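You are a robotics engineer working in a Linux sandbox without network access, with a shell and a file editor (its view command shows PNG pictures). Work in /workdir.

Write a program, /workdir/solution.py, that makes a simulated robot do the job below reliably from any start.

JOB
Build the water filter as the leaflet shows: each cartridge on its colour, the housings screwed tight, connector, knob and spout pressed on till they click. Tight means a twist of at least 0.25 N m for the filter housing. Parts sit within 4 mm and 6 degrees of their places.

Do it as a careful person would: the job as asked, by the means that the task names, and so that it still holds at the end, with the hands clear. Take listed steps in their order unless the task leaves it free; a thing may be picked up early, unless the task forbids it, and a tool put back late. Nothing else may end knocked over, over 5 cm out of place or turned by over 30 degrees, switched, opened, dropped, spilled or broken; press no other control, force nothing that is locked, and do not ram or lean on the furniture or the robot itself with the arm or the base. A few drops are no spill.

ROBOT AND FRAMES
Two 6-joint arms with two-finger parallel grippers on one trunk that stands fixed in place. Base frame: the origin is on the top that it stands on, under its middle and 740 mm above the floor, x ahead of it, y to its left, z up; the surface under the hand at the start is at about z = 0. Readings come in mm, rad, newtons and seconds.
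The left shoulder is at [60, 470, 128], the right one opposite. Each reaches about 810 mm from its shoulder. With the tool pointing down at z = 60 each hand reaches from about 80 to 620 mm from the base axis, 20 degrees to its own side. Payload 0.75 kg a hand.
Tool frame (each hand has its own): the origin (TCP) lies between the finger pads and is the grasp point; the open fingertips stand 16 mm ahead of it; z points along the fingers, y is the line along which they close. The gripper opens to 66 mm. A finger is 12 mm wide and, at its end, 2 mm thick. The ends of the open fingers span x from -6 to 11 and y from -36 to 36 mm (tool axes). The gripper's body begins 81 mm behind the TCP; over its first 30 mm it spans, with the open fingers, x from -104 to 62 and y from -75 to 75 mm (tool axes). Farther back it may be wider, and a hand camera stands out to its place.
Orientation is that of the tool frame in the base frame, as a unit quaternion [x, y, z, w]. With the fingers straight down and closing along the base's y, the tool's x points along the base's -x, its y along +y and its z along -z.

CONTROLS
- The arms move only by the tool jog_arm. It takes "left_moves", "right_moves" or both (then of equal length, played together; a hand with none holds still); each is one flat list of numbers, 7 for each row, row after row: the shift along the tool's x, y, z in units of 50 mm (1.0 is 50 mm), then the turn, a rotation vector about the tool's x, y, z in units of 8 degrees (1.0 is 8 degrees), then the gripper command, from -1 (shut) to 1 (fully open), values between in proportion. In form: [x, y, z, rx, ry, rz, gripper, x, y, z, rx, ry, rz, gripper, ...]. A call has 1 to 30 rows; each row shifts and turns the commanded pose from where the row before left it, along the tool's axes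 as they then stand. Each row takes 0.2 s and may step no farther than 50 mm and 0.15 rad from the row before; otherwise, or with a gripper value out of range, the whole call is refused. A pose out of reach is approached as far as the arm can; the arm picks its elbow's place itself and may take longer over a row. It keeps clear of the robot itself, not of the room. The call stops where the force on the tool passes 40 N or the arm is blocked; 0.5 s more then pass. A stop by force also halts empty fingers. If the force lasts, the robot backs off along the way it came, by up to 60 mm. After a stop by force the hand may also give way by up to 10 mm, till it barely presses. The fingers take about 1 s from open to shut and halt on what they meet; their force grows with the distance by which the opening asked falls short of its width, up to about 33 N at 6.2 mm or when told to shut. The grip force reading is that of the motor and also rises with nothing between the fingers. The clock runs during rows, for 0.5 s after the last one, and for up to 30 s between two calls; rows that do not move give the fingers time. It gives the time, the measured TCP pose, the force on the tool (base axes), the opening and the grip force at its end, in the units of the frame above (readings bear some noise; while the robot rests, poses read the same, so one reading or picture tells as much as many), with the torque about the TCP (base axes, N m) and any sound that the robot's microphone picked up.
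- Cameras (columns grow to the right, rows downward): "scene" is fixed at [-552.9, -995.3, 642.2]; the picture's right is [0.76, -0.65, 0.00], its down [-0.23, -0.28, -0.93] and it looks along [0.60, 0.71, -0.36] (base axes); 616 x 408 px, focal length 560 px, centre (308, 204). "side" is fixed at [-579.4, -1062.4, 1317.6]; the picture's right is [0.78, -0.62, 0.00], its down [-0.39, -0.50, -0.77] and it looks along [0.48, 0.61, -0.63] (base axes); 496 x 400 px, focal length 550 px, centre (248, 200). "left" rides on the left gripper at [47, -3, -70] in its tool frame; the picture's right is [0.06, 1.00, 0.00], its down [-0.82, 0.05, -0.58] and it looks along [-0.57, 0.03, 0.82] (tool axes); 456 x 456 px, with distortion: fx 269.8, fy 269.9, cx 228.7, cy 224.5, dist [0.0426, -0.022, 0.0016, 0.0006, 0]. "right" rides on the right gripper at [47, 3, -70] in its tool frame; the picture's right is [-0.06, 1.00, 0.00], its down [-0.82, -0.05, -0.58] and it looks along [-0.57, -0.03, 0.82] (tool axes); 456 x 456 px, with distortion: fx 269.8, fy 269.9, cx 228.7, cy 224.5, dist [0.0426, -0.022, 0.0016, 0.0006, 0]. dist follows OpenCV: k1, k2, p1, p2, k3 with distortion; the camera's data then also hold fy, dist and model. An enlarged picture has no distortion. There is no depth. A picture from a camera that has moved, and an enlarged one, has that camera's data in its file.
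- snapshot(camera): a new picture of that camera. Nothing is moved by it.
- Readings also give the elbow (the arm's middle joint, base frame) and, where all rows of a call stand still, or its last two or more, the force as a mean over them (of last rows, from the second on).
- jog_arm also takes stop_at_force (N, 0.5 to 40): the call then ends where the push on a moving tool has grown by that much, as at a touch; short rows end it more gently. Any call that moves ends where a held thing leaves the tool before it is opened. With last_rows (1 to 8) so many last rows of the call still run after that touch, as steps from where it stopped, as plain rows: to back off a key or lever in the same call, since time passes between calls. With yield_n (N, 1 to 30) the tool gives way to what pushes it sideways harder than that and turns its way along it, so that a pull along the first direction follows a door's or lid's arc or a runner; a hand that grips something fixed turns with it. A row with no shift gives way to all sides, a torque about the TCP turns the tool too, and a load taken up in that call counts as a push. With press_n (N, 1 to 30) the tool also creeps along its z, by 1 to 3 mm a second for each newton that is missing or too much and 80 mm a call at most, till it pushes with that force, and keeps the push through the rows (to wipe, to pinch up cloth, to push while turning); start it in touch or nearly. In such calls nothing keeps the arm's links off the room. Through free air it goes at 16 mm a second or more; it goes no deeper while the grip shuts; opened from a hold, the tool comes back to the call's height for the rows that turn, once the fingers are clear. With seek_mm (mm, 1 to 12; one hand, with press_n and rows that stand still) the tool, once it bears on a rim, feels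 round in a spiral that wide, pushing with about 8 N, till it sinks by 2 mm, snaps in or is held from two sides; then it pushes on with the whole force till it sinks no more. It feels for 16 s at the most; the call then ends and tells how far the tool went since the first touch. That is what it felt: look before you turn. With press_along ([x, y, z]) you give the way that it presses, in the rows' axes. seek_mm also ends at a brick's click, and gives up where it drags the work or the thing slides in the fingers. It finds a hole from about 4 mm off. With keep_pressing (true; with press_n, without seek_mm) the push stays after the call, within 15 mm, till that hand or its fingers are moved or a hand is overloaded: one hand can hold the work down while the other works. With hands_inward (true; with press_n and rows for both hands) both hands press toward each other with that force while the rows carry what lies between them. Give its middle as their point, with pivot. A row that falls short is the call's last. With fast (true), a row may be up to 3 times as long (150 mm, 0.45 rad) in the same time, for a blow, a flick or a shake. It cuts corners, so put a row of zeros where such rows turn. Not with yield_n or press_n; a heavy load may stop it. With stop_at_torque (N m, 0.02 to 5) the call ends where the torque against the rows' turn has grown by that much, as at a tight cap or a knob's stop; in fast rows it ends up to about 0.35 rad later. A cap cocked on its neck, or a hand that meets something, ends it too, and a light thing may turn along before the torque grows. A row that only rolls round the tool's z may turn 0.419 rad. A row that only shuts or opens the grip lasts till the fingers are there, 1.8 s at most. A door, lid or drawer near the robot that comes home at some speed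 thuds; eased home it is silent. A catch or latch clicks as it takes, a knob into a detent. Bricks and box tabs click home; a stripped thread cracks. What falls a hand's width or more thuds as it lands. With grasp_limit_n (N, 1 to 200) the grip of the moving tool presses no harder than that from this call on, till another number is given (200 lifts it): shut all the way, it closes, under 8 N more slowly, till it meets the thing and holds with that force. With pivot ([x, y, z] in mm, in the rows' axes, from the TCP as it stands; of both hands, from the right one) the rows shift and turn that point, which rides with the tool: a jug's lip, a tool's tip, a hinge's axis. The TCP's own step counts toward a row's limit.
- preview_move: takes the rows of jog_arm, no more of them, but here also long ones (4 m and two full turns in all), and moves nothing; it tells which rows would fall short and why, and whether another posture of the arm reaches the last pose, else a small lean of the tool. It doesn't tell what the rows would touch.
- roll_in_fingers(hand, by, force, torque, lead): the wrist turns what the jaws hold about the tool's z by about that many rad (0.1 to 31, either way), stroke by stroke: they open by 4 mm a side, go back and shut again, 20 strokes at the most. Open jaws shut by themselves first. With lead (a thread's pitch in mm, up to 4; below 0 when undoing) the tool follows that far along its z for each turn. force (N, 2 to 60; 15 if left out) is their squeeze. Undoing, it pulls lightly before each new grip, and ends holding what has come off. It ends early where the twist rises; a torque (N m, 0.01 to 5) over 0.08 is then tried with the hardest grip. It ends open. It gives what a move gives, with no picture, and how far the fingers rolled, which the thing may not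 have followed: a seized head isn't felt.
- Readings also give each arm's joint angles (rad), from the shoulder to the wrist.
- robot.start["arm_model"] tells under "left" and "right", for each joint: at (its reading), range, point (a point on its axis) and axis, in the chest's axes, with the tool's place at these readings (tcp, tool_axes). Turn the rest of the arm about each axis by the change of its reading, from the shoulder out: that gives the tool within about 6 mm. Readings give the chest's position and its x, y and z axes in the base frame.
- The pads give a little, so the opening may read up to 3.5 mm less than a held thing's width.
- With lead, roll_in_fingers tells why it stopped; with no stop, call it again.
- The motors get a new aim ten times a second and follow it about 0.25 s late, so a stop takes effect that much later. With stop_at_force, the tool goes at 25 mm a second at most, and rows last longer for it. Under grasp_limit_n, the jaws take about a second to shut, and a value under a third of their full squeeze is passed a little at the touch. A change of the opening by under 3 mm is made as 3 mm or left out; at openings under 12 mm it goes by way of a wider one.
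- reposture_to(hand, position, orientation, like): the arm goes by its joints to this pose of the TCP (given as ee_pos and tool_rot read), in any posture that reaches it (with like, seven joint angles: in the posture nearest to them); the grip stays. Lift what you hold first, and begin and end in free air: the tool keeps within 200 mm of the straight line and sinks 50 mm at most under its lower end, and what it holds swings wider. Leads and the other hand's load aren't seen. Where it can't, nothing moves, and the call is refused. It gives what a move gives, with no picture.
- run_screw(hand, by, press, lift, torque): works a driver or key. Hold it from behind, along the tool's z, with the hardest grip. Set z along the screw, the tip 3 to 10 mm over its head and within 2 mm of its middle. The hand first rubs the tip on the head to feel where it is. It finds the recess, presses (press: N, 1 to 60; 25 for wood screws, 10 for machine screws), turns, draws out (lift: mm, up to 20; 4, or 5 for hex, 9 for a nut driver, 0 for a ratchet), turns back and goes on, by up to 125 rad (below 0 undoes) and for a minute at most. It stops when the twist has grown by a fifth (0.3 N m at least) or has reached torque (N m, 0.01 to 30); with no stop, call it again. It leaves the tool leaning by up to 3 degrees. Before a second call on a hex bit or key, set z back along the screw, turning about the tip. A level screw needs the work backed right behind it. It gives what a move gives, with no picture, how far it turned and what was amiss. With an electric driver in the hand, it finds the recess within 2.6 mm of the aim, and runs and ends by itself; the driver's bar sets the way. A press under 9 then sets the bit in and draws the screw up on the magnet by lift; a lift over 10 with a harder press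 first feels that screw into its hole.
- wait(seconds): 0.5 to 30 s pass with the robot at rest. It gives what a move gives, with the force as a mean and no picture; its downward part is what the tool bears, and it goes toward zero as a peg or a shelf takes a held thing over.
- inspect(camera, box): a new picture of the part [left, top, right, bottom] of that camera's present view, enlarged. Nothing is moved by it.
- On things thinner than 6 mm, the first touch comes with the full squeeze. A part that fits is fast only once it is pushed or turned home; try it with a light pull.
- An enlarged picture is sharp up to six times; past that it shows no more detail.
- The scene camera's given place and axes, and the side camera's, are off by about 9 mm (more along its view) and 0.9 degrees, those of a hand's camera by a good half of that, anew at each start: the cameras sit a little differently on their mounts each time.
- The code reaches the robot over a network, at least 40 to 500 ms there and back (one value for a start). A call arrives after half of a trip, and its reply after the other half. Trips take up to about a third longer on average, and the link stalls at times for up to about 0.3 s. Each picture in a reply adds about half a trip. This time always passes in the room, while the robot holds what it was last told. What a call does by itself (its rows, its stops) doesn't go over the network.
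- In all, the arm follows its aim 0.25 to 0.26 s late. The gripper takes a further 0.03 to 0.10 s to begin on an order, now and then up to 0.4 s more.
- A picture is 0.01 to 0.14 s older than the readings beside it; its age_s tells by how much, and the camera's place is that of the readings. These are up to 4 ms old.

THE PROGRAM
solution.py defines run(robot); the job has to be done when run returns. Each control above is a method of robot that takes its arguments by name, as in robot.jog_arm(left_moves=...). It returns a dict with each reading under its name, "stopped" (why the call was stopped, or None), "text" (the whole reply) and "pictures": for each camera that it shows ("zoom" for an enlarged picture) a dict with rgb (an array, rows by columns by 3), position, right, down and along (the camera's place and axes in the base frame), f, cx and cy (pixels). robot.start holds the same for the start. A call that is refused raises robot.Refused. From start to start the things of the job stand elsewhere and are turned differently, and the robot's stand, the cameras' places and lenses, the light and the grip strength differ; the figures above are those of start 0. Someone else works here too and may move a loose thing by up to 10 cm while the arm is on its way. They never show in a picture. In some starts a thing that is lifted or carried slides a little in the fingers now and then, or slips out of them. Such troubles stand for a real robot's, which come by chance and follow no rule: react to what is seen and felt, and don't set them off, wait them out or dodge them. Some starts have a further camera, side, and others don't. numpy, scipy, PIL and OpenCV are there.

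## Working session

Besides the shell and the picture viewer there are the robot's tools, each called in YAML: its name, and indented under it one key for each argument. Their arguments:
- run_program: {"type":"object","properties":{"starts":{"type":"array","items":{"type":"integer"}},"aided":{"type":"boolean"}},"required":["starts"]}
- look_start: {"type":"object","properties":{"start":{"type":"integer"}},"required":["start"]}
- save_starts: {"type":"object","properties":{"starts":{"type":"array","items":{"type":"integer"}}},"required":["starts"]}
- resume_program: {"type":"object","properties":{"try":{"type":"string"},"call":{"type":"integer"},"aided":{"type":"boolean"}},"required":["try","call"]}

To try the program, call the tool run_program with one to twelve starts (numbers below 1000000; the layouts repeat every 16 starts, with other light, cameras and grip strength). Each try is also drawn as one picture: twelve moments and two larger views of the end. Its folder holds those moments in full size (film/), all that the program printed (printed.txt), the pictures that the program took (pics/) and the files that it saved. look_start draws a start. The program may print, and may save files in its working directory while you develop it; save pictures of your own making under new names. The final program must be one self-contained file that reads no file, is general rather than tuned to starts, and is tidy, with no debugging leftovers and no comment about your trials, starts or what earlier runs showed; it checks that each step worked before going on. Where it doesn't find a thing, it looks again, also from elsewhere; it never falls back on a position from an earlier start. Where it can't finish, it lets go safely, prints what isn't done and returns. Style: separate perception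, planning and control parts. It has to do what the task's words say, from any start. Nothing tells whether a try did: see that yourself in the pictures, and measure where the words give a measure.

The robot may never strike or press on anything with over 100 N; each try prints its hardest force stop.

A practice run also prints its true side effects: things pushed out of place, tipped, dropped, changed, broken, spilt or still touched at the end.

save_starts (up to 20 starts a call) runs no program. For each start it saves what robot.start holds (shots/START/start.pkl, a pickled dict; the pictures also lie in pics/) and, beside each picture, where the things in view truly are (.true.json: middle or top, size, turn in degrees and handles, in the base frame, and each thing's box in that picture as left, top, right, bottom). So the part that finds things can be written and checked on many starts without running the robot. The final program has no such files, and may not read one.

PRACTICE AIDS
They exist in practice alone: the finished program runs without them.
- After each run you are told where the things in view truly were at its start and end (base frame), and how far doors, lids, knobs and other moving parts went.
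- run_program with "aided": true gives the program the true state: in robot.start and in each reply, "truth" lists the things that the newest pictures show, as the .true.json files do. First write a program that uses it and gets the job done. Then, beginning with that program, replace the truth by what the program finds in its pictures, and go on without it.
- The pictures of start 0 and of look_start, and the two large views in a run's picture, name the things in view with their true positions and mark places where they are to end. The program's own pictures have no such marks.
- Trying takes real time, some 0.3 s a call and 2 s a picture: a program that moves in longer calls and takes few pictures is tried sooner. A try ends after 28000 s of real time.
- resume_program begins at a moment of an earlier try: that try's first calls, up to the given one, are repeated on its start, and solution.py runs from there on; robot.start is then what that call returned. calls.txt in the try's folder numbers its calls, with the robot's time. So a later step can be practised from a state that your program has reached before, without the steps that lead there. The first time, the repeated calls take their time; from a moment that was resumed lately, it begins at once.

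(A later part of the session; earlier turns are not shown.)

```bash
cd /workdir; cat src/b_robot_model.py src/c_part_models.py
```

```text
# ======================================================================
# Models: the arms
# ======================================================================

UPPER_ARM, ELBOW_BEND = np.hypot(300, 59.55), np.arctan2(59.55, 300)
FOREARM, HAND_LENGTH = 300.0, 199.7
# The ranges that are used keep the elbow and the wrist from getting straight.
JOINT_LOW = np.array([-2.1, -1.815, 0.38, -3.05, 0.1, -3.05])
JOINT_HIGH = np.array([2.1, 1.222, 3.0, 3.05, 2.199, 3.05])
SHOULDERS = {"left": np.array([60.0, 470.0, 128.0]), "right": np.array([60.0, -470.0, 128.0])}
JOINT_SIGNS = {"left": np.array([-1, 1, 1, -1, 1, -1.0]), "right": np.ones(6)}
FULL_OPENING = 66.0
FINGERTIP = 17.0
PADS = np.array([3.0, 0.0, 8.0])


class Linkage:
    """Kinematics of one arm, and how its true pose departs from the one that the motors read.

    `errors` holds six joint offsets, six joint compliances under the arm's own weight, the
    shift and turn of the hand camera on its mount, and those of the whole arm on the table.
    """
    EXPECTED = np.r_[np.zeros(6), np.array([0, 0, -0.05, 0.35, 0.4, 0]) * DEG, np.zeros(12)]
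    SPREAD = np.r_[np.array([3, 0.7, 0.7, 4, 2, 3, 0.01, 0.04, 0.1, 0.2, 0.2, 0.01]) * DEG,
                   [5.0] * 3, [0.5 * DEG] * 3, 2.5, 2.5, 1.5, 0.25 * DEG, 0.25 * DEG, 0.01 * DEG]

    def __init__(self, side, mount):
        self.shoulder = SHOULDERS[side]
        self.mount = mount
        self.errors = self.EXPECTED.copy()
        self.calibrated = False

    def links(self, q):
        """Frames at the shoulder, elbow, wrist (before and after its pitch) and tool."""
        base = shift(*self.shoulder) @ about(2, q[..., 0])
        elbow = base @ about(1, q[..., 1] + ELBOW_BEND) @ shift(z=UPPER_ARM) @ about(1, q[..., 2] - ELBOW_BEND)
        forearm = elbow @ shift(z=FOREARM) @ about(2, q[..., 3])
        wrist = forearm @ about(1, q[..., 4])
        return base, elbow, forearm, wrist, wrist @ about(2, q[..., 5]) @ shift(z=HAND_LENGTH)

    def forward(self, q):
        return self.links(q)[-1]

    def reach(self, wrists):
        """The first three joint angles that put the wrist at these places; NaN where none do."""
        w = wrists - self.shoulder
        c = ((w ** 2).sum(-1) - UPPER_ARM ** 2 - FOREARM ** 2) / (2 * UPPER_ARM * FOREARM)
        bend = np.arccos(np.where(np.abs(c) > 1, np.nan, c))
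        lean = np.arctan2(np.hypot(w[..., 0], w[..., 1]), w[..., 2])
        lean = lean - np.arctan2(FOREARM * np.sin(bend), UPPER_ARM + FOREARM * np.cos(bend))
        return np.stack([np.arctan2(w[..., 1], w[..., 0]), lean - ELBOW_BEND, bend + ELBOW_BEND], -1)

    def solve(self, tools):
        q = self.reach(tools[..., :3, 3] - tools[..., :3, 2] * HAND_LENGTH)
        r = about(1, -q[..., 1] - q[..., 2]) @ about(2, -q[..., 0]) @ tools
        wrist = [np.arctan2(r[..., 1, 2], r[..., 0, 2]), np.arccos(np.clip(r[..., 2, 2], -1, 1)),
                 np.arctan2(r[..., 2, 1], -r[..., 2, 0])]
        return np.concatenate([q, np.stack(wrist, -1)], -1)

    def weight_torques(self, q):
        base, elbow, forearm, wrist, tool = self.links(q)
        s, e, w = base[..., :3, 3], elbow[..., :3, 3], wrist[..., :3, 3]
        masses = [(1, (s + e) / 2), (2, (e + w) / 2), (5, carry(tool, [-5, 0, -110]))]
        joints = [(s, base[..., :3, 2]), (s, base[..., :3, 1]), (e, elbow[..., :3, 1]),
                  (w, forearm[..., :3, 2]), (w, wrist[..., :3, 1]), (w, wrist[..., :3, 2])]
        weight = -0.00785 * UP
        return np.stack([sum((np.cross(c - point, weight) * axis).sum(-1) for last, c in masses if last >= j)
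                         for j, (point, axis) in enumerate(joints)], -1)

    def true_joints(self, read):
        return read + self.errors[:6] + self.errors[6:12] * self.weight_torques(read)

    def read_joints(self, true):
        return true - (self.true_joints(true - self.errors[:6]) - (true - self.errors[:6]))

    def footing(self):
        return nudged(shift(*self.shoulder), self.errors[18:]) @ shift(*-self.shoulder)

    def true_tool(self, read):
        """Where the tool truly is when the motors read these joint angles."""
        return self.footing() @ self.forward(self.true_joints(read))

    def readings_for(self, tools):
        """The joint angles to be read when the tool truly has these poses."""
        return self.read_joints(self.solve(inverse(self.footing()) @ tools))

    def camera_mount(self):
        return nudged(self.mount, self.errors[12:18])


def joint_margin(q):
    """How far the joints are from their limits (negative: beyond them or out of reach)."""
    return np.nan_to_num(np.minimum(q - JOINT_LOW, JOINT_HIGH - q).min(-1), nan=-1.0)


# Cross-sections of a finger: z, its span in x, and its inner and outer face beyond half the opening.
FINGER_SECTIONS = np.array([[FINGERTIP, -1, 10, 0, 2], [0, -6, 14, 0, 9.5], [-20, -14, 19, 1.5, 18],
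                            [-40, -24, 28, 3, 26], [-56, -24, 28, 4, 26]])


def finger_corners(opening, side, sections=FINGER_SECTIONS):
    return np.vstack([lattice([x0, x1], side * (opening / 2 + np.array([y0, y1])), z) for z, x0, x1, y0, y1 in sections])


def finger_points(opening):
    """Points on the surface of both fingers."""
    sections = np.array([[np.interp(-z, -FINGER_SECTIONS[:, 0], column) for column in FINGER_SECTIONS.T]
                         for z in (FINGERTIP, 9, 0, -12, -26, -40, -56)])
    corners = [finger_corners(opening, side, sections) for side in (1, -1)]
    backs = [lattice((x0 + x1) / 2, np.array([1, -1]) * (opening / 2 + y1), z) for z, x0, x1, _, y1 in sections[3:]]
    return np.vstack(corners + backs)


# The hand behind its fingers, as balls (x, y, z, radius): rail, camera, motor, bracket and wrist.
HAND_BALLS = np.array([[x, y, -81, 14] for x in (-9, 9) for y in np.linspace(-65, 65, 7)]
                      + [[51, 0, -79, 15], [30, 0, -82, 8], [-10, 0, -112, 33], [-52, 0, -120, 20]]
                      + [[x, y, z, 20] for x, z in ((-97, -108), (-76, -118)) for y in (-8, 8)]
                      + [[-5, 6, -150, 42], [0, 0, -195, 38]], float)


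def hand_balls(opening):
    fingers = finger_points(opening)
    return np.vstack([np.c_[fingers, np.zeros(len(fingers))], HAND_BALLS])

# ======================================================================
# Models: the things on the table
# ======================================================================

WHITE, TABLE, BLACK, GLASS = (190, 190, 190), (105, 105, 105), (28, 28, 28), (112, 122, 132)
GREEN, YELLOW, BLUE = (45, 125, 55), (175, 130, 15), (25, 65, 150)
RED, WOOD, PAPER = (165, 55, 35), (145, 108, 60), (165, 160, 140)
CHROME = ANY_COLOUR = (np.nan,) * 3


@dataclass(frozen=True, eq=False)
class Rest:
    """A way to lie on the table, and the height at which the thing then is widest."""
    pose: np.ndarray
    level: float
    has_heading: bool = True
    is_on_table: bool = True


@dataclass(frozen=True, eq=False)
class Grip:
    """A pose of the tool in a part's frame, and how much it is to be avoided."""
    tool: np.ndarray
    width: float
    cost: float


@dataclass(frozen=True, eq=False)
class Kind:
    """A kind of thing. Parts have their axis along z, and the end that goes in first at the origin."""
    name: str
    shape: list
    hull: list
    rests: list
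    grips: list = ()
    is_round: bool = True

    @property
    def middle(self):
        return np.mean([s.frame[:3, 3] for s in self.hull], 0)

    @property
    def size(self):
        return 2 * max(np.linalg.norm(s.frame[:3, 3] - self.middle) + np.hypot(s.half[:2].max(), s.half[2])
                       for s in self.hull)


def standing(level, z=0.0, has_heading=False):
    return Rest(shift(z=z), level, has_heading, z == 0)


def lying(radius, length):
    return Rest(shift(z=radius) @ about(1, np.pi / 2) @ shift(z=-length / 2), radius)


def upside_down(length, level):
    return Rest(shift(z=length) @ about(1, np.pi), level, False)


def grips(point, pad, width, costs, flip_cost=0.0, azimuth=0.0):
    """Grips that put the point between the pads, `pad` mm ahead of the TCP.

    `costs` lists the slopes (deg) at which the fingers point down the part's axis. The camera is
    on the lower side of the hand, or on the upper side in the flipped grips.
    """
    return [Grip(about(2, azimuth * DEG) @ shift(*point) @ about(1, (90 + slope) * DEG) @ about(2, flip)
                 @ shift(-3, 0, -pad), width, cost + extra)
            for slope, cost in costs.items() for flip, extra in ((0, 0), (np.pi, flip_cost))
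            if extra is not None and not (flip and slope == 90)]


SLAB_TOP, COLLAR_TOP = 34.2, 50.2
COLLARS = {YELLOW: (-105, 0), BLACK: (-20, 0), BLUE: (65, 0)}
INLET, OUTLET, VALVE = (-167, 0), (166.4, 19.8), (134.7, -23.9)


def base_shape():
    solids = [block([-188.5, -48.5, 2], [188.5, 48.5, 32.2], WHITE), block([-186, -46, 2], [186, 46, SLAB_TOP], WHITE)]
    for z in (7.2, SLAB_TOP - 5.7):
        corners = lattice([-184.3, 184.3], [-44.3, 44.3], z)[[0, 1, 3, 2]]
        solids += [rod(5.7, corners[k], corners[k - 1], WHITE) for k in range(4)]
    for colour, at in COLLARS.items():
        shaded = tuple(np.array(colour) * 0.3 + 40)
        solids += [tube(23, SLAB_TOP, COLLAR_TOP, WHITE, 19.6, at), tube(6, SLAB_TOP, 55.7, colour, 0, at),
                   tube(19.7, SLAB_TOP, COLLAR_TOP - 0.02, shaded, 19.59, at, rims=False),
                   tube(19.6, SLAB_TOP, SLAB_TOP + 0.5, shaded, 0, at, rims=False),
                   block([at[0] - 33, -50.3, 8], [at[0] + 33, -48, 26.5], colour)]
    return solids + [tube(11, SLAB_TOP, 49, GREEN, 0, INLET), tube(5.3, SLAB_TOP, 49.01, BLACK, 0, INLET),
                     tube(10, SLAB_TOP, 52.9, CHROME, 0, OUTLET), tube(5.8, SLAB_TOP, 52.91, CHROME, 0, OUTLET),
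                     tube(9.8, SLAB_TOP, 39.8, BLACK, 0, VALVE), tube(4.1, 39.8, 52.3, CHROME, 0, VALVE)]


def spout_shape():
    bend = [(34 * (1 - np.cos(a)), 0, 120 + 34 * np.sin(a)) for a in np.linspace(0, 163 * DEG, 9)]
    line = [(0, 0, 43)] + bend
    return [tube(5, 0, 17, CHROME), tube(9, 17, 43, CHROME)] + [rod(5, a, b, CHROME) for a, b in zip(line, line[1:])]


def cartridge(name, colour):
    shape = [tube(18, 0, 6.5, WHITE), tube(17.8, 6.5, 89.8, colour), tube(18, 89.8, 95.3, WHITE, 6.9),
             tube(6.9, 89.8, 90.3, BLACK, rims=False)]
    costs = {90: 0, 75: 0.2, 60: 0.5, 45: 0.9, 30: 1.5}
    return Kind(name, shape, [tube(18, 0, 95.3, colour)], [standing(94), lying(18, 95.3)],
                grips((0, 0, 76), 8, 36, costs, 1.5))


BASE = Kind("filter base", base_shape(),
            [block([-190, -50, 0], [190, 50, SLAB_TOP], WHITE)]
            + [tube(r, SLAB_TOP, z, WHITE, 0, at) for r, z, at in [(11, 50, INLET), (10, 53, OUTLET), (10, 52, VALVE)]
               + [(23, COLLAR_TOP, at) for at in COLLARS.values()] + [(6, 56, at) for at in COLLARS.values()]],
            [standing(40, has_heading=True)], is_round=False)

RING_SHAPE = [tube(29.5, 0.2, 4.6, RED, 24.2)]
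RING = Kind("sealing ring", RING_SHAPE, RING_SHAPE, [standing(4), standing(18, z=14)],
            [grip for wall in (26.85, -26.85) for pad, extra in ((12, 0), (15.6, 2)) for grip in
             grips((0, wall, 2.5), pad, 5.3, {90: extra, 75: extra + 0.5, 60: extra + 1.2, 45: extra + 2.5}, 1.5)])

CARTRIDGES = {YELLOW: cartridge("sediment cartridge", YELLOW), BLACK: cartridge("carbon cartridge", BLACK),
              BLUE: cartridge("mineral cartridge", BLUE)}

HOUSING_SHAPE = [tube(28.7, 0, 12.2, WHITE, 27), tube(27, 12.2, 82.2, GLASS, rims=False), tube(28.1, 82.2, 101.4, WHITE)]
HOUSING = Kind("filter housing", HOUSING_SHAPE, [tube(28.5, 0, 101.4, WHITE)],
               [lying(28.3, 101.4), standing(100), upside_down(101.4, 100)],
               grips((0, 0, 66), 3, 54, {60: 0.8, 50: 0.3, 40: 0, 30: 0, 20: 0.2, 10: 0.5, 0: 0.8, -45: 1})
               + grips((0, 0, 90), 3, 56, {90: 0, 75: 0.3}))
SCREWING_GRIP = Grip(shift(z=91) @ about(1, np.pi), 56, 0)
THREAD_PITCH = 3.0

KNOB = Kind("flow knob", [tube(14.3, 0, 18.7, BLACK)], [tube(14.3, 0, 21, BLACK)], [standing(12), lying(14.3, 21)],
            grips((0, 0, 12), 8, 28, {90: 0, 75: 0.4, 60: 1, 45: 2}, 1.0))

CONNECTOR_SHAPE = [tube(5, 0, 13.7, WHITE), tube(9.3, 13.7, 31.7, GREEN), tube(4.7, 31.7, 49.7, WHITE)]
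CONNECTOR = Kind("hose connector", CONNECTOR_SHAPE, CONNECTOR_SHAPE, [lying(9.4, 49.7)],
                 grips((0, 0, 23), 11, 19, {90: 0, 75: 0.1, 60: 0.6, 50: 0.2, 40: 0, 30: 0.2, 20: 0.8, 0: 0})
                 + [Grip(shift(z=24.8) @ about(1, np.pi / 2) @ about(2, side * np.pi / 2) @ shift(-4, 0, -11), 49.7, 1.5)
                    for side in (1, -1)])

SPOUT = Kind("filter spout", spout_shape(), spout_shape(),
             [Rest(shift(-20, side * -80, 9) @ about(0, side * -91.8 * DEG), 7) for side in (1, -1)],
             grips((0, 0, 126), 3, 10, {90: 0, 75: 0.3, 105: 0.4, 60: 0.8}, None)
             + [grip for azimuth in (90, -90, 60, -60, 120, -120, 30, -30) for grip in
                grips((0, 0, 72), 11, 10, {45: 1.5, 30: 1.5, 15: 2}, 0.0, azimuth)], is_round=False)

BOARD_SHAPE = [block([-35, -125, 0], [35, 125, 5], WOOD)] + [block([x - 2, -125, 5], [x + 2, 125, 14], WOOD)
                                                             for x in (-12, 12)]
BOARD = Kind("ribbed board", BOARD_SHAPE, BOARD_SHAPE, [standing(8, has_heading=True)], is_round=False)

HOLDER_HULL = [block([-35, -75, 0], [35, 75, 25], WOOD)]
HOLDER = Kind("spout holder", HOLDER_HULL + [tube(5.5, 24, 25.01, BLACK, at=(0, -40))], HOLDER_HULL,
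              [standing(24, has_heading=True)], is_round=False)
SPOUT_IN_HOLDER = shift(0, 45, 4)

LEAFLET_SHAPE = placed([block([-210, 0, 0], [210, 2, 297], PAPER)], about(0, -28 * DEG))
LEAFLET = Kind("leaflet", LEAFLET_SHAPE, LEAFLET_SHAPE + [block([-210, 0.54 * z, 0], [210, 192, z], PAPER)
                                                          for z in (65, 130, 195, 262)], [], is_round=False)
# What a leaning leaflet covers of the table, as seen from the front.
LEAFLET_FOOT = Kind("foot of a leaflet", [block([-210, 0, 0], [210, 90, 1], PAPER)],
                    [block([-210, 0, 0], [210, 25, 1], PAPER)], [standing(0, has_heading=True)], is_round=False)


@dataclass(frozen=True, eq=False)
class Step:
    """Where a part goes on the base, and how hard it is pushed there (N).

    The heights are the part's when it is home, when it is let go, when it meets the mouth of its
    seat and when it is clear of all that stands there.
    """
    kind: Kind
    at: tuple
    home: float
    let_go: float
    mouth: float
    clear: float
    push: float = 7.0
    clicks: bool = False
    yaw: float = 0.0

    def pose(self, height):
        return flat(*self.at, self.yaw, height)


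# The leaflet's order. The middle collar comes first, while there is most room beside it.
COLOURS = (BLACK, YELLOW, BLUE)
STEPS = ([Step(RING, COLLARS[colour], SLAB_TOP, 54.2, 56.0, 56.0) for colour in COLOURS]
         + [Step(CARTRIDGES[colour], COLLARS[colour], SLAB_TOP, SLAB_TOP, 55.7, 55.7, 9) for colour in COLOURS]
         + [Step(HOUSING, COLLARS[colour], 39.0, 48.0, COLLAR_TOP, 129.5) for colour in COLOURS]
         + [Step(KNOB, VALVE, 40.0, 40.0, 52.3, 52.3, 32, True), Step(CONNECTOR, INLET, 36.0, 36.0, 50.0, 50.0, 32, True),
            Step(SPOUT, OUTLET, 36.0, 36.0, 53.0, 53.0, 24, True, -90 * DEG)])

# The pole between the arms, and what the arms stand on.
FURNITURE = [tube(48, 0, 60, BLACK), tube(40, 60, 135, BLACK), rod(24, (0, 0, 100), (-160, 0, 570), BLACK)] + [
    tube(radius, low, high, BLACK, at=shoulder[:2])
    for shoulder in SHOULDERS.values() for radius, low, high in ((110, 0, 25), (80, 25, 90), (55, 90, 170))]
```

```bash
cd /workdir; cat src/f_scene.py src/f_tracking.py; cat dev/log.py dev/mk.sh dev/build.sh
```

```text
# ======================================================================
# Perception: what stands where
# ======================================================================

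# Kinds that look alike are sought together. The plainest come first, and hide from the later ones.
SEARCH_ORDER = [[RING], [BOARD], [HOLDER], list(CARTRIDGES.values()), [HOUSING], [CONNECTOR], [KNOB]]
LEAST_MERIT = {RING: 0.18, BOARD: 0.2, HOLDER: 0.2, HOUSING: 0.16, CONNECTOR: 0.18, KNOB: 0.38, SPOUT: 0.2,
               BASE: 0.3, **{kind: 0.4 for kind in CARTRIDGES.values()}}
WALL = block([715, -1200, 0], [900, 1200, 1200], WHITE)


@dataclass(eq=False)
class Thing:
    kind: Kind
    pose: np.ndarray

    @property
    def shape(self):
        return placed(self.kind.shape, self.pose)

    @property
    def hull(self):
        return placed(self.kind.hull, self.pose)

    @property
    def middle(self):
        return carry(self.pose, self.kind.middle)


def unexplored(low, high):
    """Room for whatever may stand on the table between these values of y."""
    return [block([-60, low, 0], [760, high, 175], BLACK), block([440, low, 0], [760, high, 280], BLACK)]


class Scene:
    """The things on the table. Mounted parts count as part of the base."""

    def __init__(self):
        self.base = Thing(BASE, None)
        self.things = []
        self.mounted = {}
        self.fences = unexplored(-1000, 1000)

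    def of_kind(self, kind):
        return [thing for thing in self.things if thing.kind is kind]

    def missing(self, kind):
        count = len(self.of_kind(kind)) + sum(step.kind is kind for step in self.mounted)
        return (3 if kind in (RING, HOUSING) else 1) - count

    def shapes(self, *without):
        return FURNITURE + [s for thing in self.things if thing not in without for s in thing.shape]

    def hulls(self, *without):
        return FURNITURE + [s for thing in self.things if thing not in without for s in thing.hull]

    def obstacles(self, *without):
        return self.hulls(*without) + self.fences + [WALL]

    def mount(self, step, height):
        """Note that the step's part sits at that height on the base, or with None that it doesn't."""
        self.mounted.pop(step, None)
        if height is not None:
            self.mounted[step] = Thing(step.kind, step.pose(height))
        parts = self.mounted.values()
        self.base.kind = replace(BASE, shape=BASE.shape + [s for part in parts for s in part.shape],
                                 hull=BASE.hull + [s for part in parts for s in part.hull])

    def accept(self, found):
        """Add those of the (kind, fit) pairs that are clear enough, still missing and not inside another thing."""
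        old, new = self.hulls(), []
        for kind, fit in sorted(found, key=lambda pair: -pair[1].merit):
            points = carry(fit.pose, surface_points(kind.hull))
            has_room = distance_to(old, points).min() > -4 and distance_to(new, points).min() > 5
            has_room &= all(np.linalg.norm(other.middle - points.mean(0)) > 18 for other in self.of_kind(kind))
            if fit.merit > LEAST_MERIT[kind] and self.missing(kind) > 0 and has_room:
                self.things.append(Thing(kind, fit.pose))
                new += self.things[-1].hull
        return bool(new)

    def seek(self, kinds, views, region=WHOLE_TABLE):
        if SPOUT in kinds and self.missing(SPOUT) > 0:
            self.seek_spout_in_holder(views)
        while any(self.missing(kind) > 0 for kind in kinds):
            carriers = self.of_kind(BOARD) if RING in kinds else self.of_kind(RING) if BOARD in kinds else []
            found = [(kind, fit) for kind in kinds if self.missing(kind) > 0 for fit in
                     candidates(kind, views, self.shapes(), self.hulls(*carriers), region, 4 if kind.size > 70 else 9)]
            if not self.accept(found):
                break

    def seek_spout_in_holder(self, views):
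        for holder in self.of_kind(HOLDER):
            places = [holder.pose @ about(2, side) @ SPOUT_IN_HOLDER for side in (0, np.pi)]
            fits = []
            for place, yaw in itertools.product(places, np.arange(0, 360, 15) * DEG):
                guess = place @ about(2, yaw) @ about(1, 2 * DEG)
                best_views = views_of(SPOUT, guess, views, self.shapes(), 4)
                fits.append(fit_shape(best_views, SPOUT.shape, guess, slack(2, (2, 2, 10)), self.shapes(), (5, 3, 1.5)))
            best = max(fits, key=lambda fit: fit.score)
            if best.score > 0.4:
                self.things.append(Thing(SPOUT, best.pose))

    def seek_leaflet(self, views):
        fits = [judge(LEAFLET, views_of(LEAFLET, guess, views, [], 6), guess, slack((25, 25, 1), (0.5, 0.5, 4)),
                      self.shapes(), (20, 14, 10, 7, 4, 2)) for guess in
                guesses(LEAFLET_FOOT, LEAFLET_FOOT.rests[0], views, np.array([[380, -450], [650, 450]]), self.hulls(), 4)]
        best = max(fits, key=lambda fit: fit.merit, default=Fit(None))
        if best.score > 0.5:
            self.things.append(Thing(LEAFLET, best.pose))

    def explore(self, views):
        """Find what is still missing, but for the spout, which takes a closer look."""
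        if not self.of_kind(LEAFLET):
            self.seek_leaflet(views)
        for kinds in SEARCH_ORDER:
            self.seek(kinds, views)

    def fence_off(self):
        """Keep the arms off the table to both sides of the job's things."""
        ys = [thing.middle[1] for thing in self.things]
        right, left = min(min(ys), -250), max(max(ys), 400)
        self.fences = [block([170, -1000, 0], [760, right - 100, 32], BLACK), block([-60, left + 100, 0], [760, 1000, 32], BLACK),
                       *placed(unexplored(-1000, right - 230), shift(230)), *unexplored(left + 230, 1000)]
        if not self.of_kind(LEAFLET):
            self.fences.append(block([500, -250, 0], [760, 400, 270], PAPER))


# ======================================================================
# Perception: following things from close by
# ======================================================================

FAR_OFF, NEARBY, CLOSE = (20, 14, 10, 7, 4, 2, 1.5), (10, 7, 4, 2, 1.5), (5, 3, 2, 1.5, 1)


@dataclass(eq=False)
class Load:
    """A part in the fingers, with its pose in the tool's frame."""
    kind: Kind
    grip: Grip
    pose: np.ndarray


def aligned(kind, frame, like):
    """The pose of a round thing, turned about its own axis to be most like the other."""
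    if not kind.is_round:
        return frame
    r = frame[:3, :3].T @ like[:3, :3]
    return frame @ about(2, np.arctan2(r[1, 0] - r[0, 1], r[0, 0] + r[1, 1]))


def local_slack(kind, frame, shift_mm):
    """How far a resting thing may seem from the pose to an arm that sees it from a new posture."""
    upright_and_round = kind.is_round and abs(frame[2, 2]) > 0.9
    tilt = 2.0 if kind is SPOUT else 0.6
    return slack((shift_mm, shift_mm, min(shift_mm, 2.5)), (tilt, tilt, 0.01 if upright_and_round else shift_mm),
                 pivot=frame[:3, :3] @ kind.middle)


def track(scene, thing, view, is_close):
    """Update the thing's pose from a view of it; False if it isn't about where it was."""
    kind, others = thing.kind, scene.shapes(thing)
    if is_close:
        fits = [judge(kind, [view], thing.pose, local_slack(kind, thing.pose, 2), others, CLOSE)]
    else:
        starts = [thing.pose] + [guess for rest in kind.rests if kind is not SPOUT for guess in guesses(
            kind, rest, [view], thing.middle[:2] + [[-35], [35]], scene.hulls(thing, *scene.of_kind(BOARD)), 1)]
        fits = [judge(kind, [view], start, local_slack(kind, start, 7), others, FAR_OFF if k == 0 else NEARBY)
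                for k, start in enumerate(starts)]
    best = max(fits, key=lambda fit: fit.merit + 0.05 * (fit is fits[0]))
    if best.merit < 0.8 * LEAST_MERIT[kind]:
        return False
    thing.pose = aligned(kind, best.pose, thing.pose)
    return True


def track_base(scene, view, load, is_close):
    """Update the base's pose from a view of it past the load; False if it isn't about where it was."""
    base = scene.base
    others = scene.shapes(base) + (placed(load.kind.shape, view.tool @ load.pose) if load else [])
    if is_close:
        seen = view.pose[:3, 3] + view.pose[:3, 2] * (view.pose[2, 3] - SLAB_TOP) / max(-view.pose[2, 2], 0.3)
        fit = judge(base.kind, [view], base.pose, slack(2, 0.6, pivot=seen - base.pose[:3, 3]), others, CLOSE)
    else:
        level = flat(*base.pose[:2, 3], heading(base.pose))
        fit = max((judge(base.kind, [view], level, slack((8, 8, 3), (0.7, 0.7, 2)), others, reaches)
                   for reaches in (FAR_OFF, NEARBY)), key=lambda fit: fit.score)
    if fit.score < 0.5 or fit.likeness < 0.3:
        return False
    base.pose = fit.pose
    return True


def refind_base(scene, view, load):
    """Update the pose of a base that may have been moved; False if the view doesn't show it."""
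    base = scene.base
    others = scene.shapes(base) + (placed(load.kind.shape, view.tool @ load.pose) if load else [])
    starts = [flat(*base.pose[:2, 3], heading(base.pose))] + guesses(
        BASE, BASE.rests[0], [view], base.pose[:2, 3] + [[-130], [130]], FURNITURE, 3)
    best = max((judge(base.kind, [view], start, slack((15, 15, 3), (0.7, 0.7, 6)), others, FAR_OFF) for start in starts),
               key=lambda fit: fit.merit)
    if best.score < 0.55 or best.likeness < 0.35:
        return False
    base.pose = best.pose
    return True


def track_load(scene, view, load, is_close):
    """Update how the part sits in the fingers, where it may slide, and turn about their closing line."""
    pads = carry(load.grip.tool, PADS)
    turns = np.array([4, 5, 3] if load.kind is RING else [1.5, 5, 1.5 if load.kind.is_round else 4])

    def fit_from(angle, scale, reaches):
        middle = carry(load.pose, pads)
        guess = view.tool @ shift(*middle) @ about(1, angle * DEG) @ shift(*-middle) @ load.pose
        prior = slack(scale * np.array([3, 1.5, 3]), scale * turns, view.tool[:3, :3], guess[:3, :3] @ pads)
        return fit_shape([view], load.kind.shape, guess, prior, scene.shapes(), reaches)

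    fits = [fit_from(0, 0.4, CLOSE), fit_from(0, 1, NEARBY)]
    if not is_close or fits[0].score < 0.5:
        fits += [fit_from(angle, 1.5, FAR_OFF) for angle in (0, -12, 12, -25, 25)]
    best = max(enumerate(fits), key=lambda pair: pair[1].score - 0.03 * min(pair[0], 2))[1]
    if best.score < 0.38:
        return False
    load.pose = inverse(view.tool) @ best.pose
    return True


def seated_pose(scene, step, views, height):
    """Where the step's part is, in the frame of its seat at that height; None if it isn't about there."""
    seat, kind = scene.base.pose @ step.pose(height), step.kind
    starts = [np.eye(4), shift(z=step.mouth - height)]
    if kind is RING:
        starts += [about(2, angle) @ shift(-7, 0, 12) @ about(1, -25 * DEG) @ about(2, -angle) for angle in np.arange(6) * 60 * DEG]
    fits = [judge(kind, views, seat @ start, slack((2, 2, 4), (4, 4, 0.01 if kind.is_round else 6), seat[:3, :3]),
                  scene.shapes(), NEARBY) for start in starts]
    best = max(fits, key=lambda fit: fit.merit + 0.03 * (fit is fits[0]))
    return inverse(seat) @ best.pose if best.merit > 0.7 * LEAST_MERIT[kind] else None


def is_seated(offset):
    return offset is not None and np.linalg.norm(offset[:3, 3]) < 3.5 and angle_between(offset[:3, 2], UP) < 5 * DEG


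# ---------------- practice only: logging, checkpoints
import pickle, time, base64, traceback
np.set_printoptions(precision=1, suppress=True, linewidth=250)
T0 = time.time()
DEV = dict(calls=0, truth={}, trace=open('trace.txt', 'w'), views=[], last=None, pics=0, t=0)
def say(*a): print(*a); print(*a, file=DEV['trace'], flush=True)
def note(*a): print(*a, file=DEV['trace'], flush=True)
class Counting:
    def __init__(s, r): s.r = r; s.start = r.start; s.Refused = r.Refused
    def __getattr__(s, name):
        f = getattr(s.r, name)
        def call(**kw):
            DEV['calls'] += 1
            try: rep = f(**kw)
            except s.r.Refused as e: say('REFUSED', name, str(e)[:200]); raise
            DEV['t'] = rep.get('t', DEV['t']); DEV['last'] = rep
            if rep.get('pictures'): DEV['truth'] = rep.get('truth') or []; DEV['pics'] += 1
            if rep.get('stopped'): say('  STOPPED', name, rep['stopped'], 'call', DEV['calls'])
            if rep.get('heard'): say('  HEARD', rep['heard'], 'call', DEV['calls'])
            if name == 'roll_in_fingers': say('  rolled', rep.get('fingers rolled'), rep.get('strokes'))
            return rep
        return call
def truth_near(name, p):
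    t = [x for x in DEV['truth'] if x['name'] == name]
    return min(t, key=lambda x: np.linalg.norm(np.array(x['centre']) - p)) if t else None
def tstr(name, p):
    t = truth_near(name, p)
    return '' if not t else 'TRUE %s y%.0f t%s z%s' % (np.array(t['centre']), t['yaw'], t['tilt'], t['foot_top_z'])
_as_view = Arm.as_view
def as_view(self, p):
    v = _as_view(self, p); v.number = len(DEV['views'])
    DEV['views'].append(dict(side=self.side, pic={k: (cv2.imencode('.png', np.ascontiguousarray(p[k]))[1] if k == 'rgb' else p[k]) for k in p}, joints=v.joints, opening=v.opening, call=DEV['calls'], truth=DEV['truth']))
    return v
Arm.as_view = as_view
def scene_state(S):
    return dict(things=[(t.kind.name, t.pose.copy()) for t in S.things], mounted=[(STEPS.index(k), t.pose[2, 3]) for k, t in S.mounted.items()],
                fences=[(s.frame, s.half) for s in S.fences])
def load_state(l): return l and (l.kind.name, l.grip.tool, l.grip.width, l.pose.copy())
def fitstr(): return ' '.join('%.2f/%.2f/%d' % (f.score, f.likeness, f.count) for f in DEV['fits'][:7])
def wrap_tracker(name):
    fn = globals()[name]
    def w(scene, *a):
        DEV['fits'] = []
        view = a[1] if name == 'track' else a[0]
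        obj = a[0] if name == 'track' else a[1] if name == 'track_load' else scene.base
        before = obj.pose.copy()
        DEV['views'][view.number].setdefault('uses', []).append((name, scene_state(scene), scene.things.index(obj) if name == 'track' else load_state(a[1]), a[2] if len(a) > 2 else None))
        r = fn(scene, *a)
        d = difference(obj.pose, before)
        p = view.tool @ obj.pose if name == 'track_load' else obj.pose
        mid = carry(p, obj.kind.middle if 'base' not in name else [0, 0, 29])
        (note if r else say)('   %s #%d %s %s d%s r%s at %s %s' % (name, view.number, r, fitstr(), d[:3], d[3:] / DEG, mid, tstr(obj.kind.name, mid)))
        return r
    globals()[name] = w
for _n in ('track', 'track_base', 'track_load', 'refind_base'): wrap_tracker(_n)
_seated_pose = seated_pose
def seated_pose(scene, step, views, height):
    if not views: return _seated_pose(scene, step, views, height)
    DEV['views'][views[0].number].setdefault('uses', []).append(('seated', scene_state(scene), STEPS.index(step), height)); DEV['fits'] = []
    o = _seated_pose(scene, step, views, height); p = carry(scene.base.pose @ step.pose(height), step.kind.middle)
    m = [f.merit for f in DEV['fits']]
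    say('  seated #%d %s %.2f vs %.2f' % (views[0].number, is_seated(o), m[0], max(m[1:])), *(() if o is None else (o[:3, 3], turn_vector(o[:3, :3]) / DEG)), tstr(step.kind.name, p))
    return o
_fit_shape = fit_shape
def fit_shape(*a, **k):
    f = _fit_shape(*a, **k); DEV.setdefault('fits', []).append(f); return f
_roll = Arm.roll
def roll(self, to, pace, **k):
    try: _roll(self, to, pace, **k)
    finally: note('      %d roll to %.2f pace %.2f q6 %.2f twist %.2f f%s at %s w%.1f' % (DEV['calls'], to, pace, self.joints[5], self.twist, self.force, self.tool[:3, 3], self.opening))
Arm.roll = roll
_step = Stroke.step
def step_(self, advance, is_guided=False):
    try: _step(self, advance, is_guided)
    finally:
        a = self.arm; f = a.force; lat = f - self.along * (f @ self.along)
        lag = (carry(a.linkage.true_tool(a.aim), self.point) - carry(a.tool, self.point)) @ self.along
        note('      %d adv%.1f left%.1f off%.1f tw%.1f push%.0f(%.0f) lag%.1f lat%.0f w%.1f' % (DEV['calls'], advance, self.left, np.linalg.norm(self.aside), np.linalg.norm(difference(self.goal, a.tool)[3:]) / DEG, self.push, -f @ self.along, lag, np.linalg.norm(lat), a.opening))
Stroke.step = step_
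def wrap_method(cls, name):
    fn = getattr(cls, name)
    def w(self, *a, **k):
        note('  >', name, DEV['calls'])
        r = fn(self, *a, **k)
        if name == 'enter': say('  enter', r, 'left %.1f push %.0f' % (a[1].left, a[1].push), 'call', DEV['calls'])
        return r
    setattr(cls, name, w)
for _n in ('approach', 'pick', 'hover', 'release', 'set_down', 'insert', 'enter', 'tighten', 'recover'): wrap_method(Job, _n)
_plan_step = plan_step
def plan_step(linkages, scene, step):
    tr = _plan_step(linkages, scene, step)
    say(' plan %s at %s %s slope %.0f cost %.1f' % (step.kind.name, tr.thing.middle[:2].round(), 'LR'[linkages.index(tr.linkage)], np.degrees(np.arcsin(-tr.grip.tool[2, 2])), tr.cost),
        '' if tr.table_pose is None else 'STAGE %s' % tr.table_pose[:3, 3])
    return tr
KINDS = {k.name: k for k in [BASE, RING, BOARD, HOLDER, HOUSING, CONNECTOR, KNOB, SPOUT, LEAFLET, *CARTRIDGES.values()]}
def save(job, index):
    c = job.cell
    st = dict(index=index, calls=DEV['calls'], scene=scene_state(c.scene), arm=c.arms.index(job.arm), parked=[a in c.parked for a in c.arms],
              arms=[dict(errors=a.linkage.errors, mount=a.linkage.mount, aim=a.aim, known=a.aim_is_known, jaws=a.jaws) for a in c.arms])
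    pickle.dump(st, open('ck%02d.pkl' % index, 'wb'))
def restore(job, st):
    c = job.cell; S = c.scene
    for a, d, p in zip(c.arms, st['arms'], st['parked']):
        a.linkage.errors, a.linkage.mount, a.linkage.calibrated = d['errors'], d['mount'], True
        a.aim, a.aim_is_known, a.jaws = d['aim'], d['known'], d['jaws']
        if p: c.parked.add(a)
    for n, p in st['scene']['things']:
        if n == BASE.name: S.base.pose = p; S.things.append(S.base)
        else: S.things.append(Thing(KINDS[n], p))
    for k, (n, p) in enumerate(st['scene']['mounted']): S.mount(STEPS[k], p[2, 3]) if isinstance(n, str) else S.mount(STEPS[n], p)
    S.fences = [Solid(f, h, BLACK) for f, h in st['scene']['fences']]
    job.arm = c.arms[st['arm']]; DEV['calls'] += st['calls']
def dev_run(robot, checkpoint=None, steps=None):
    robot = Counting(robot); job = None
    try:
        if checkpoint: robot.start = robot.wait(seconds=0.5)
        job = Job(robot); first = 0
        if checkpoint:
            st = pickle.loads(base64.b64decode(checkpoint)); restore(job, st); first = st['index']
        else:
            job.cell.survey(); S = job.scene
            say('surveyed %.0fs' % (time.time() - T0), 'missing', [k.name for k in KINDS.values() if k is not BASE and S.missing(k) > 0], 'base', S.base.pose[:2, 3], round(heading(S.base.pose) / DEG))
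        for i in (steps if steps is not None else range(first, len(STEPS))):
            save(job, i); say('STEP %d call %d t %.0f real %.0f' % (i, DEV['calls'], DEV['t'], time.time() - T0))
            job.do(STEPS[i])
        save(job, i + 1); say('END call %d t %.0f real %.0f' % (DEV['calls'], DEV['t'], time.time() - T0))
        for a in job.cell.arms: job.cell.park(a)
    except Exception:
        say('call', DEV['calls'], traceback.format_exc()[-330:])
    if job: pickle.dump(dict(views=DEV['views'], arms={a.side: (a.linkage.errors, a.linkage.mount) for a in job.cell.arms}), open('views.pkl', 'wb'))
#!/bin/bash
# mk.sh STEPS [RUNDIR CKINDEX]: practice build; STEPS is a python expression or None
cd /workdir
if [ -n "$2" ]; then CK="'$(base64 -w0 runs/$2/ck$(printf %02d $3).pkl)'"; python3 -c "import pickle;print('resume at call',pickle.load(open('runs/$2/ck%02d.pkl'%$3,'rb'))['calls'])"; else CK=None; fi
printf "\ndef run(robot): dev_run(robot, $CK, $1)\n" > /tmp/tail.py
dev/build.sh dev/log.py $EXTRA /tmp/tail.py; python3 -m py_compile solution.py && rm -rf __pycache__
#!/bin/bash
# build.sh [extra files]: solution.py from the sources, with optional practice code appended
cd /workdir; cat src/*.py "$@" > solution.py
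```

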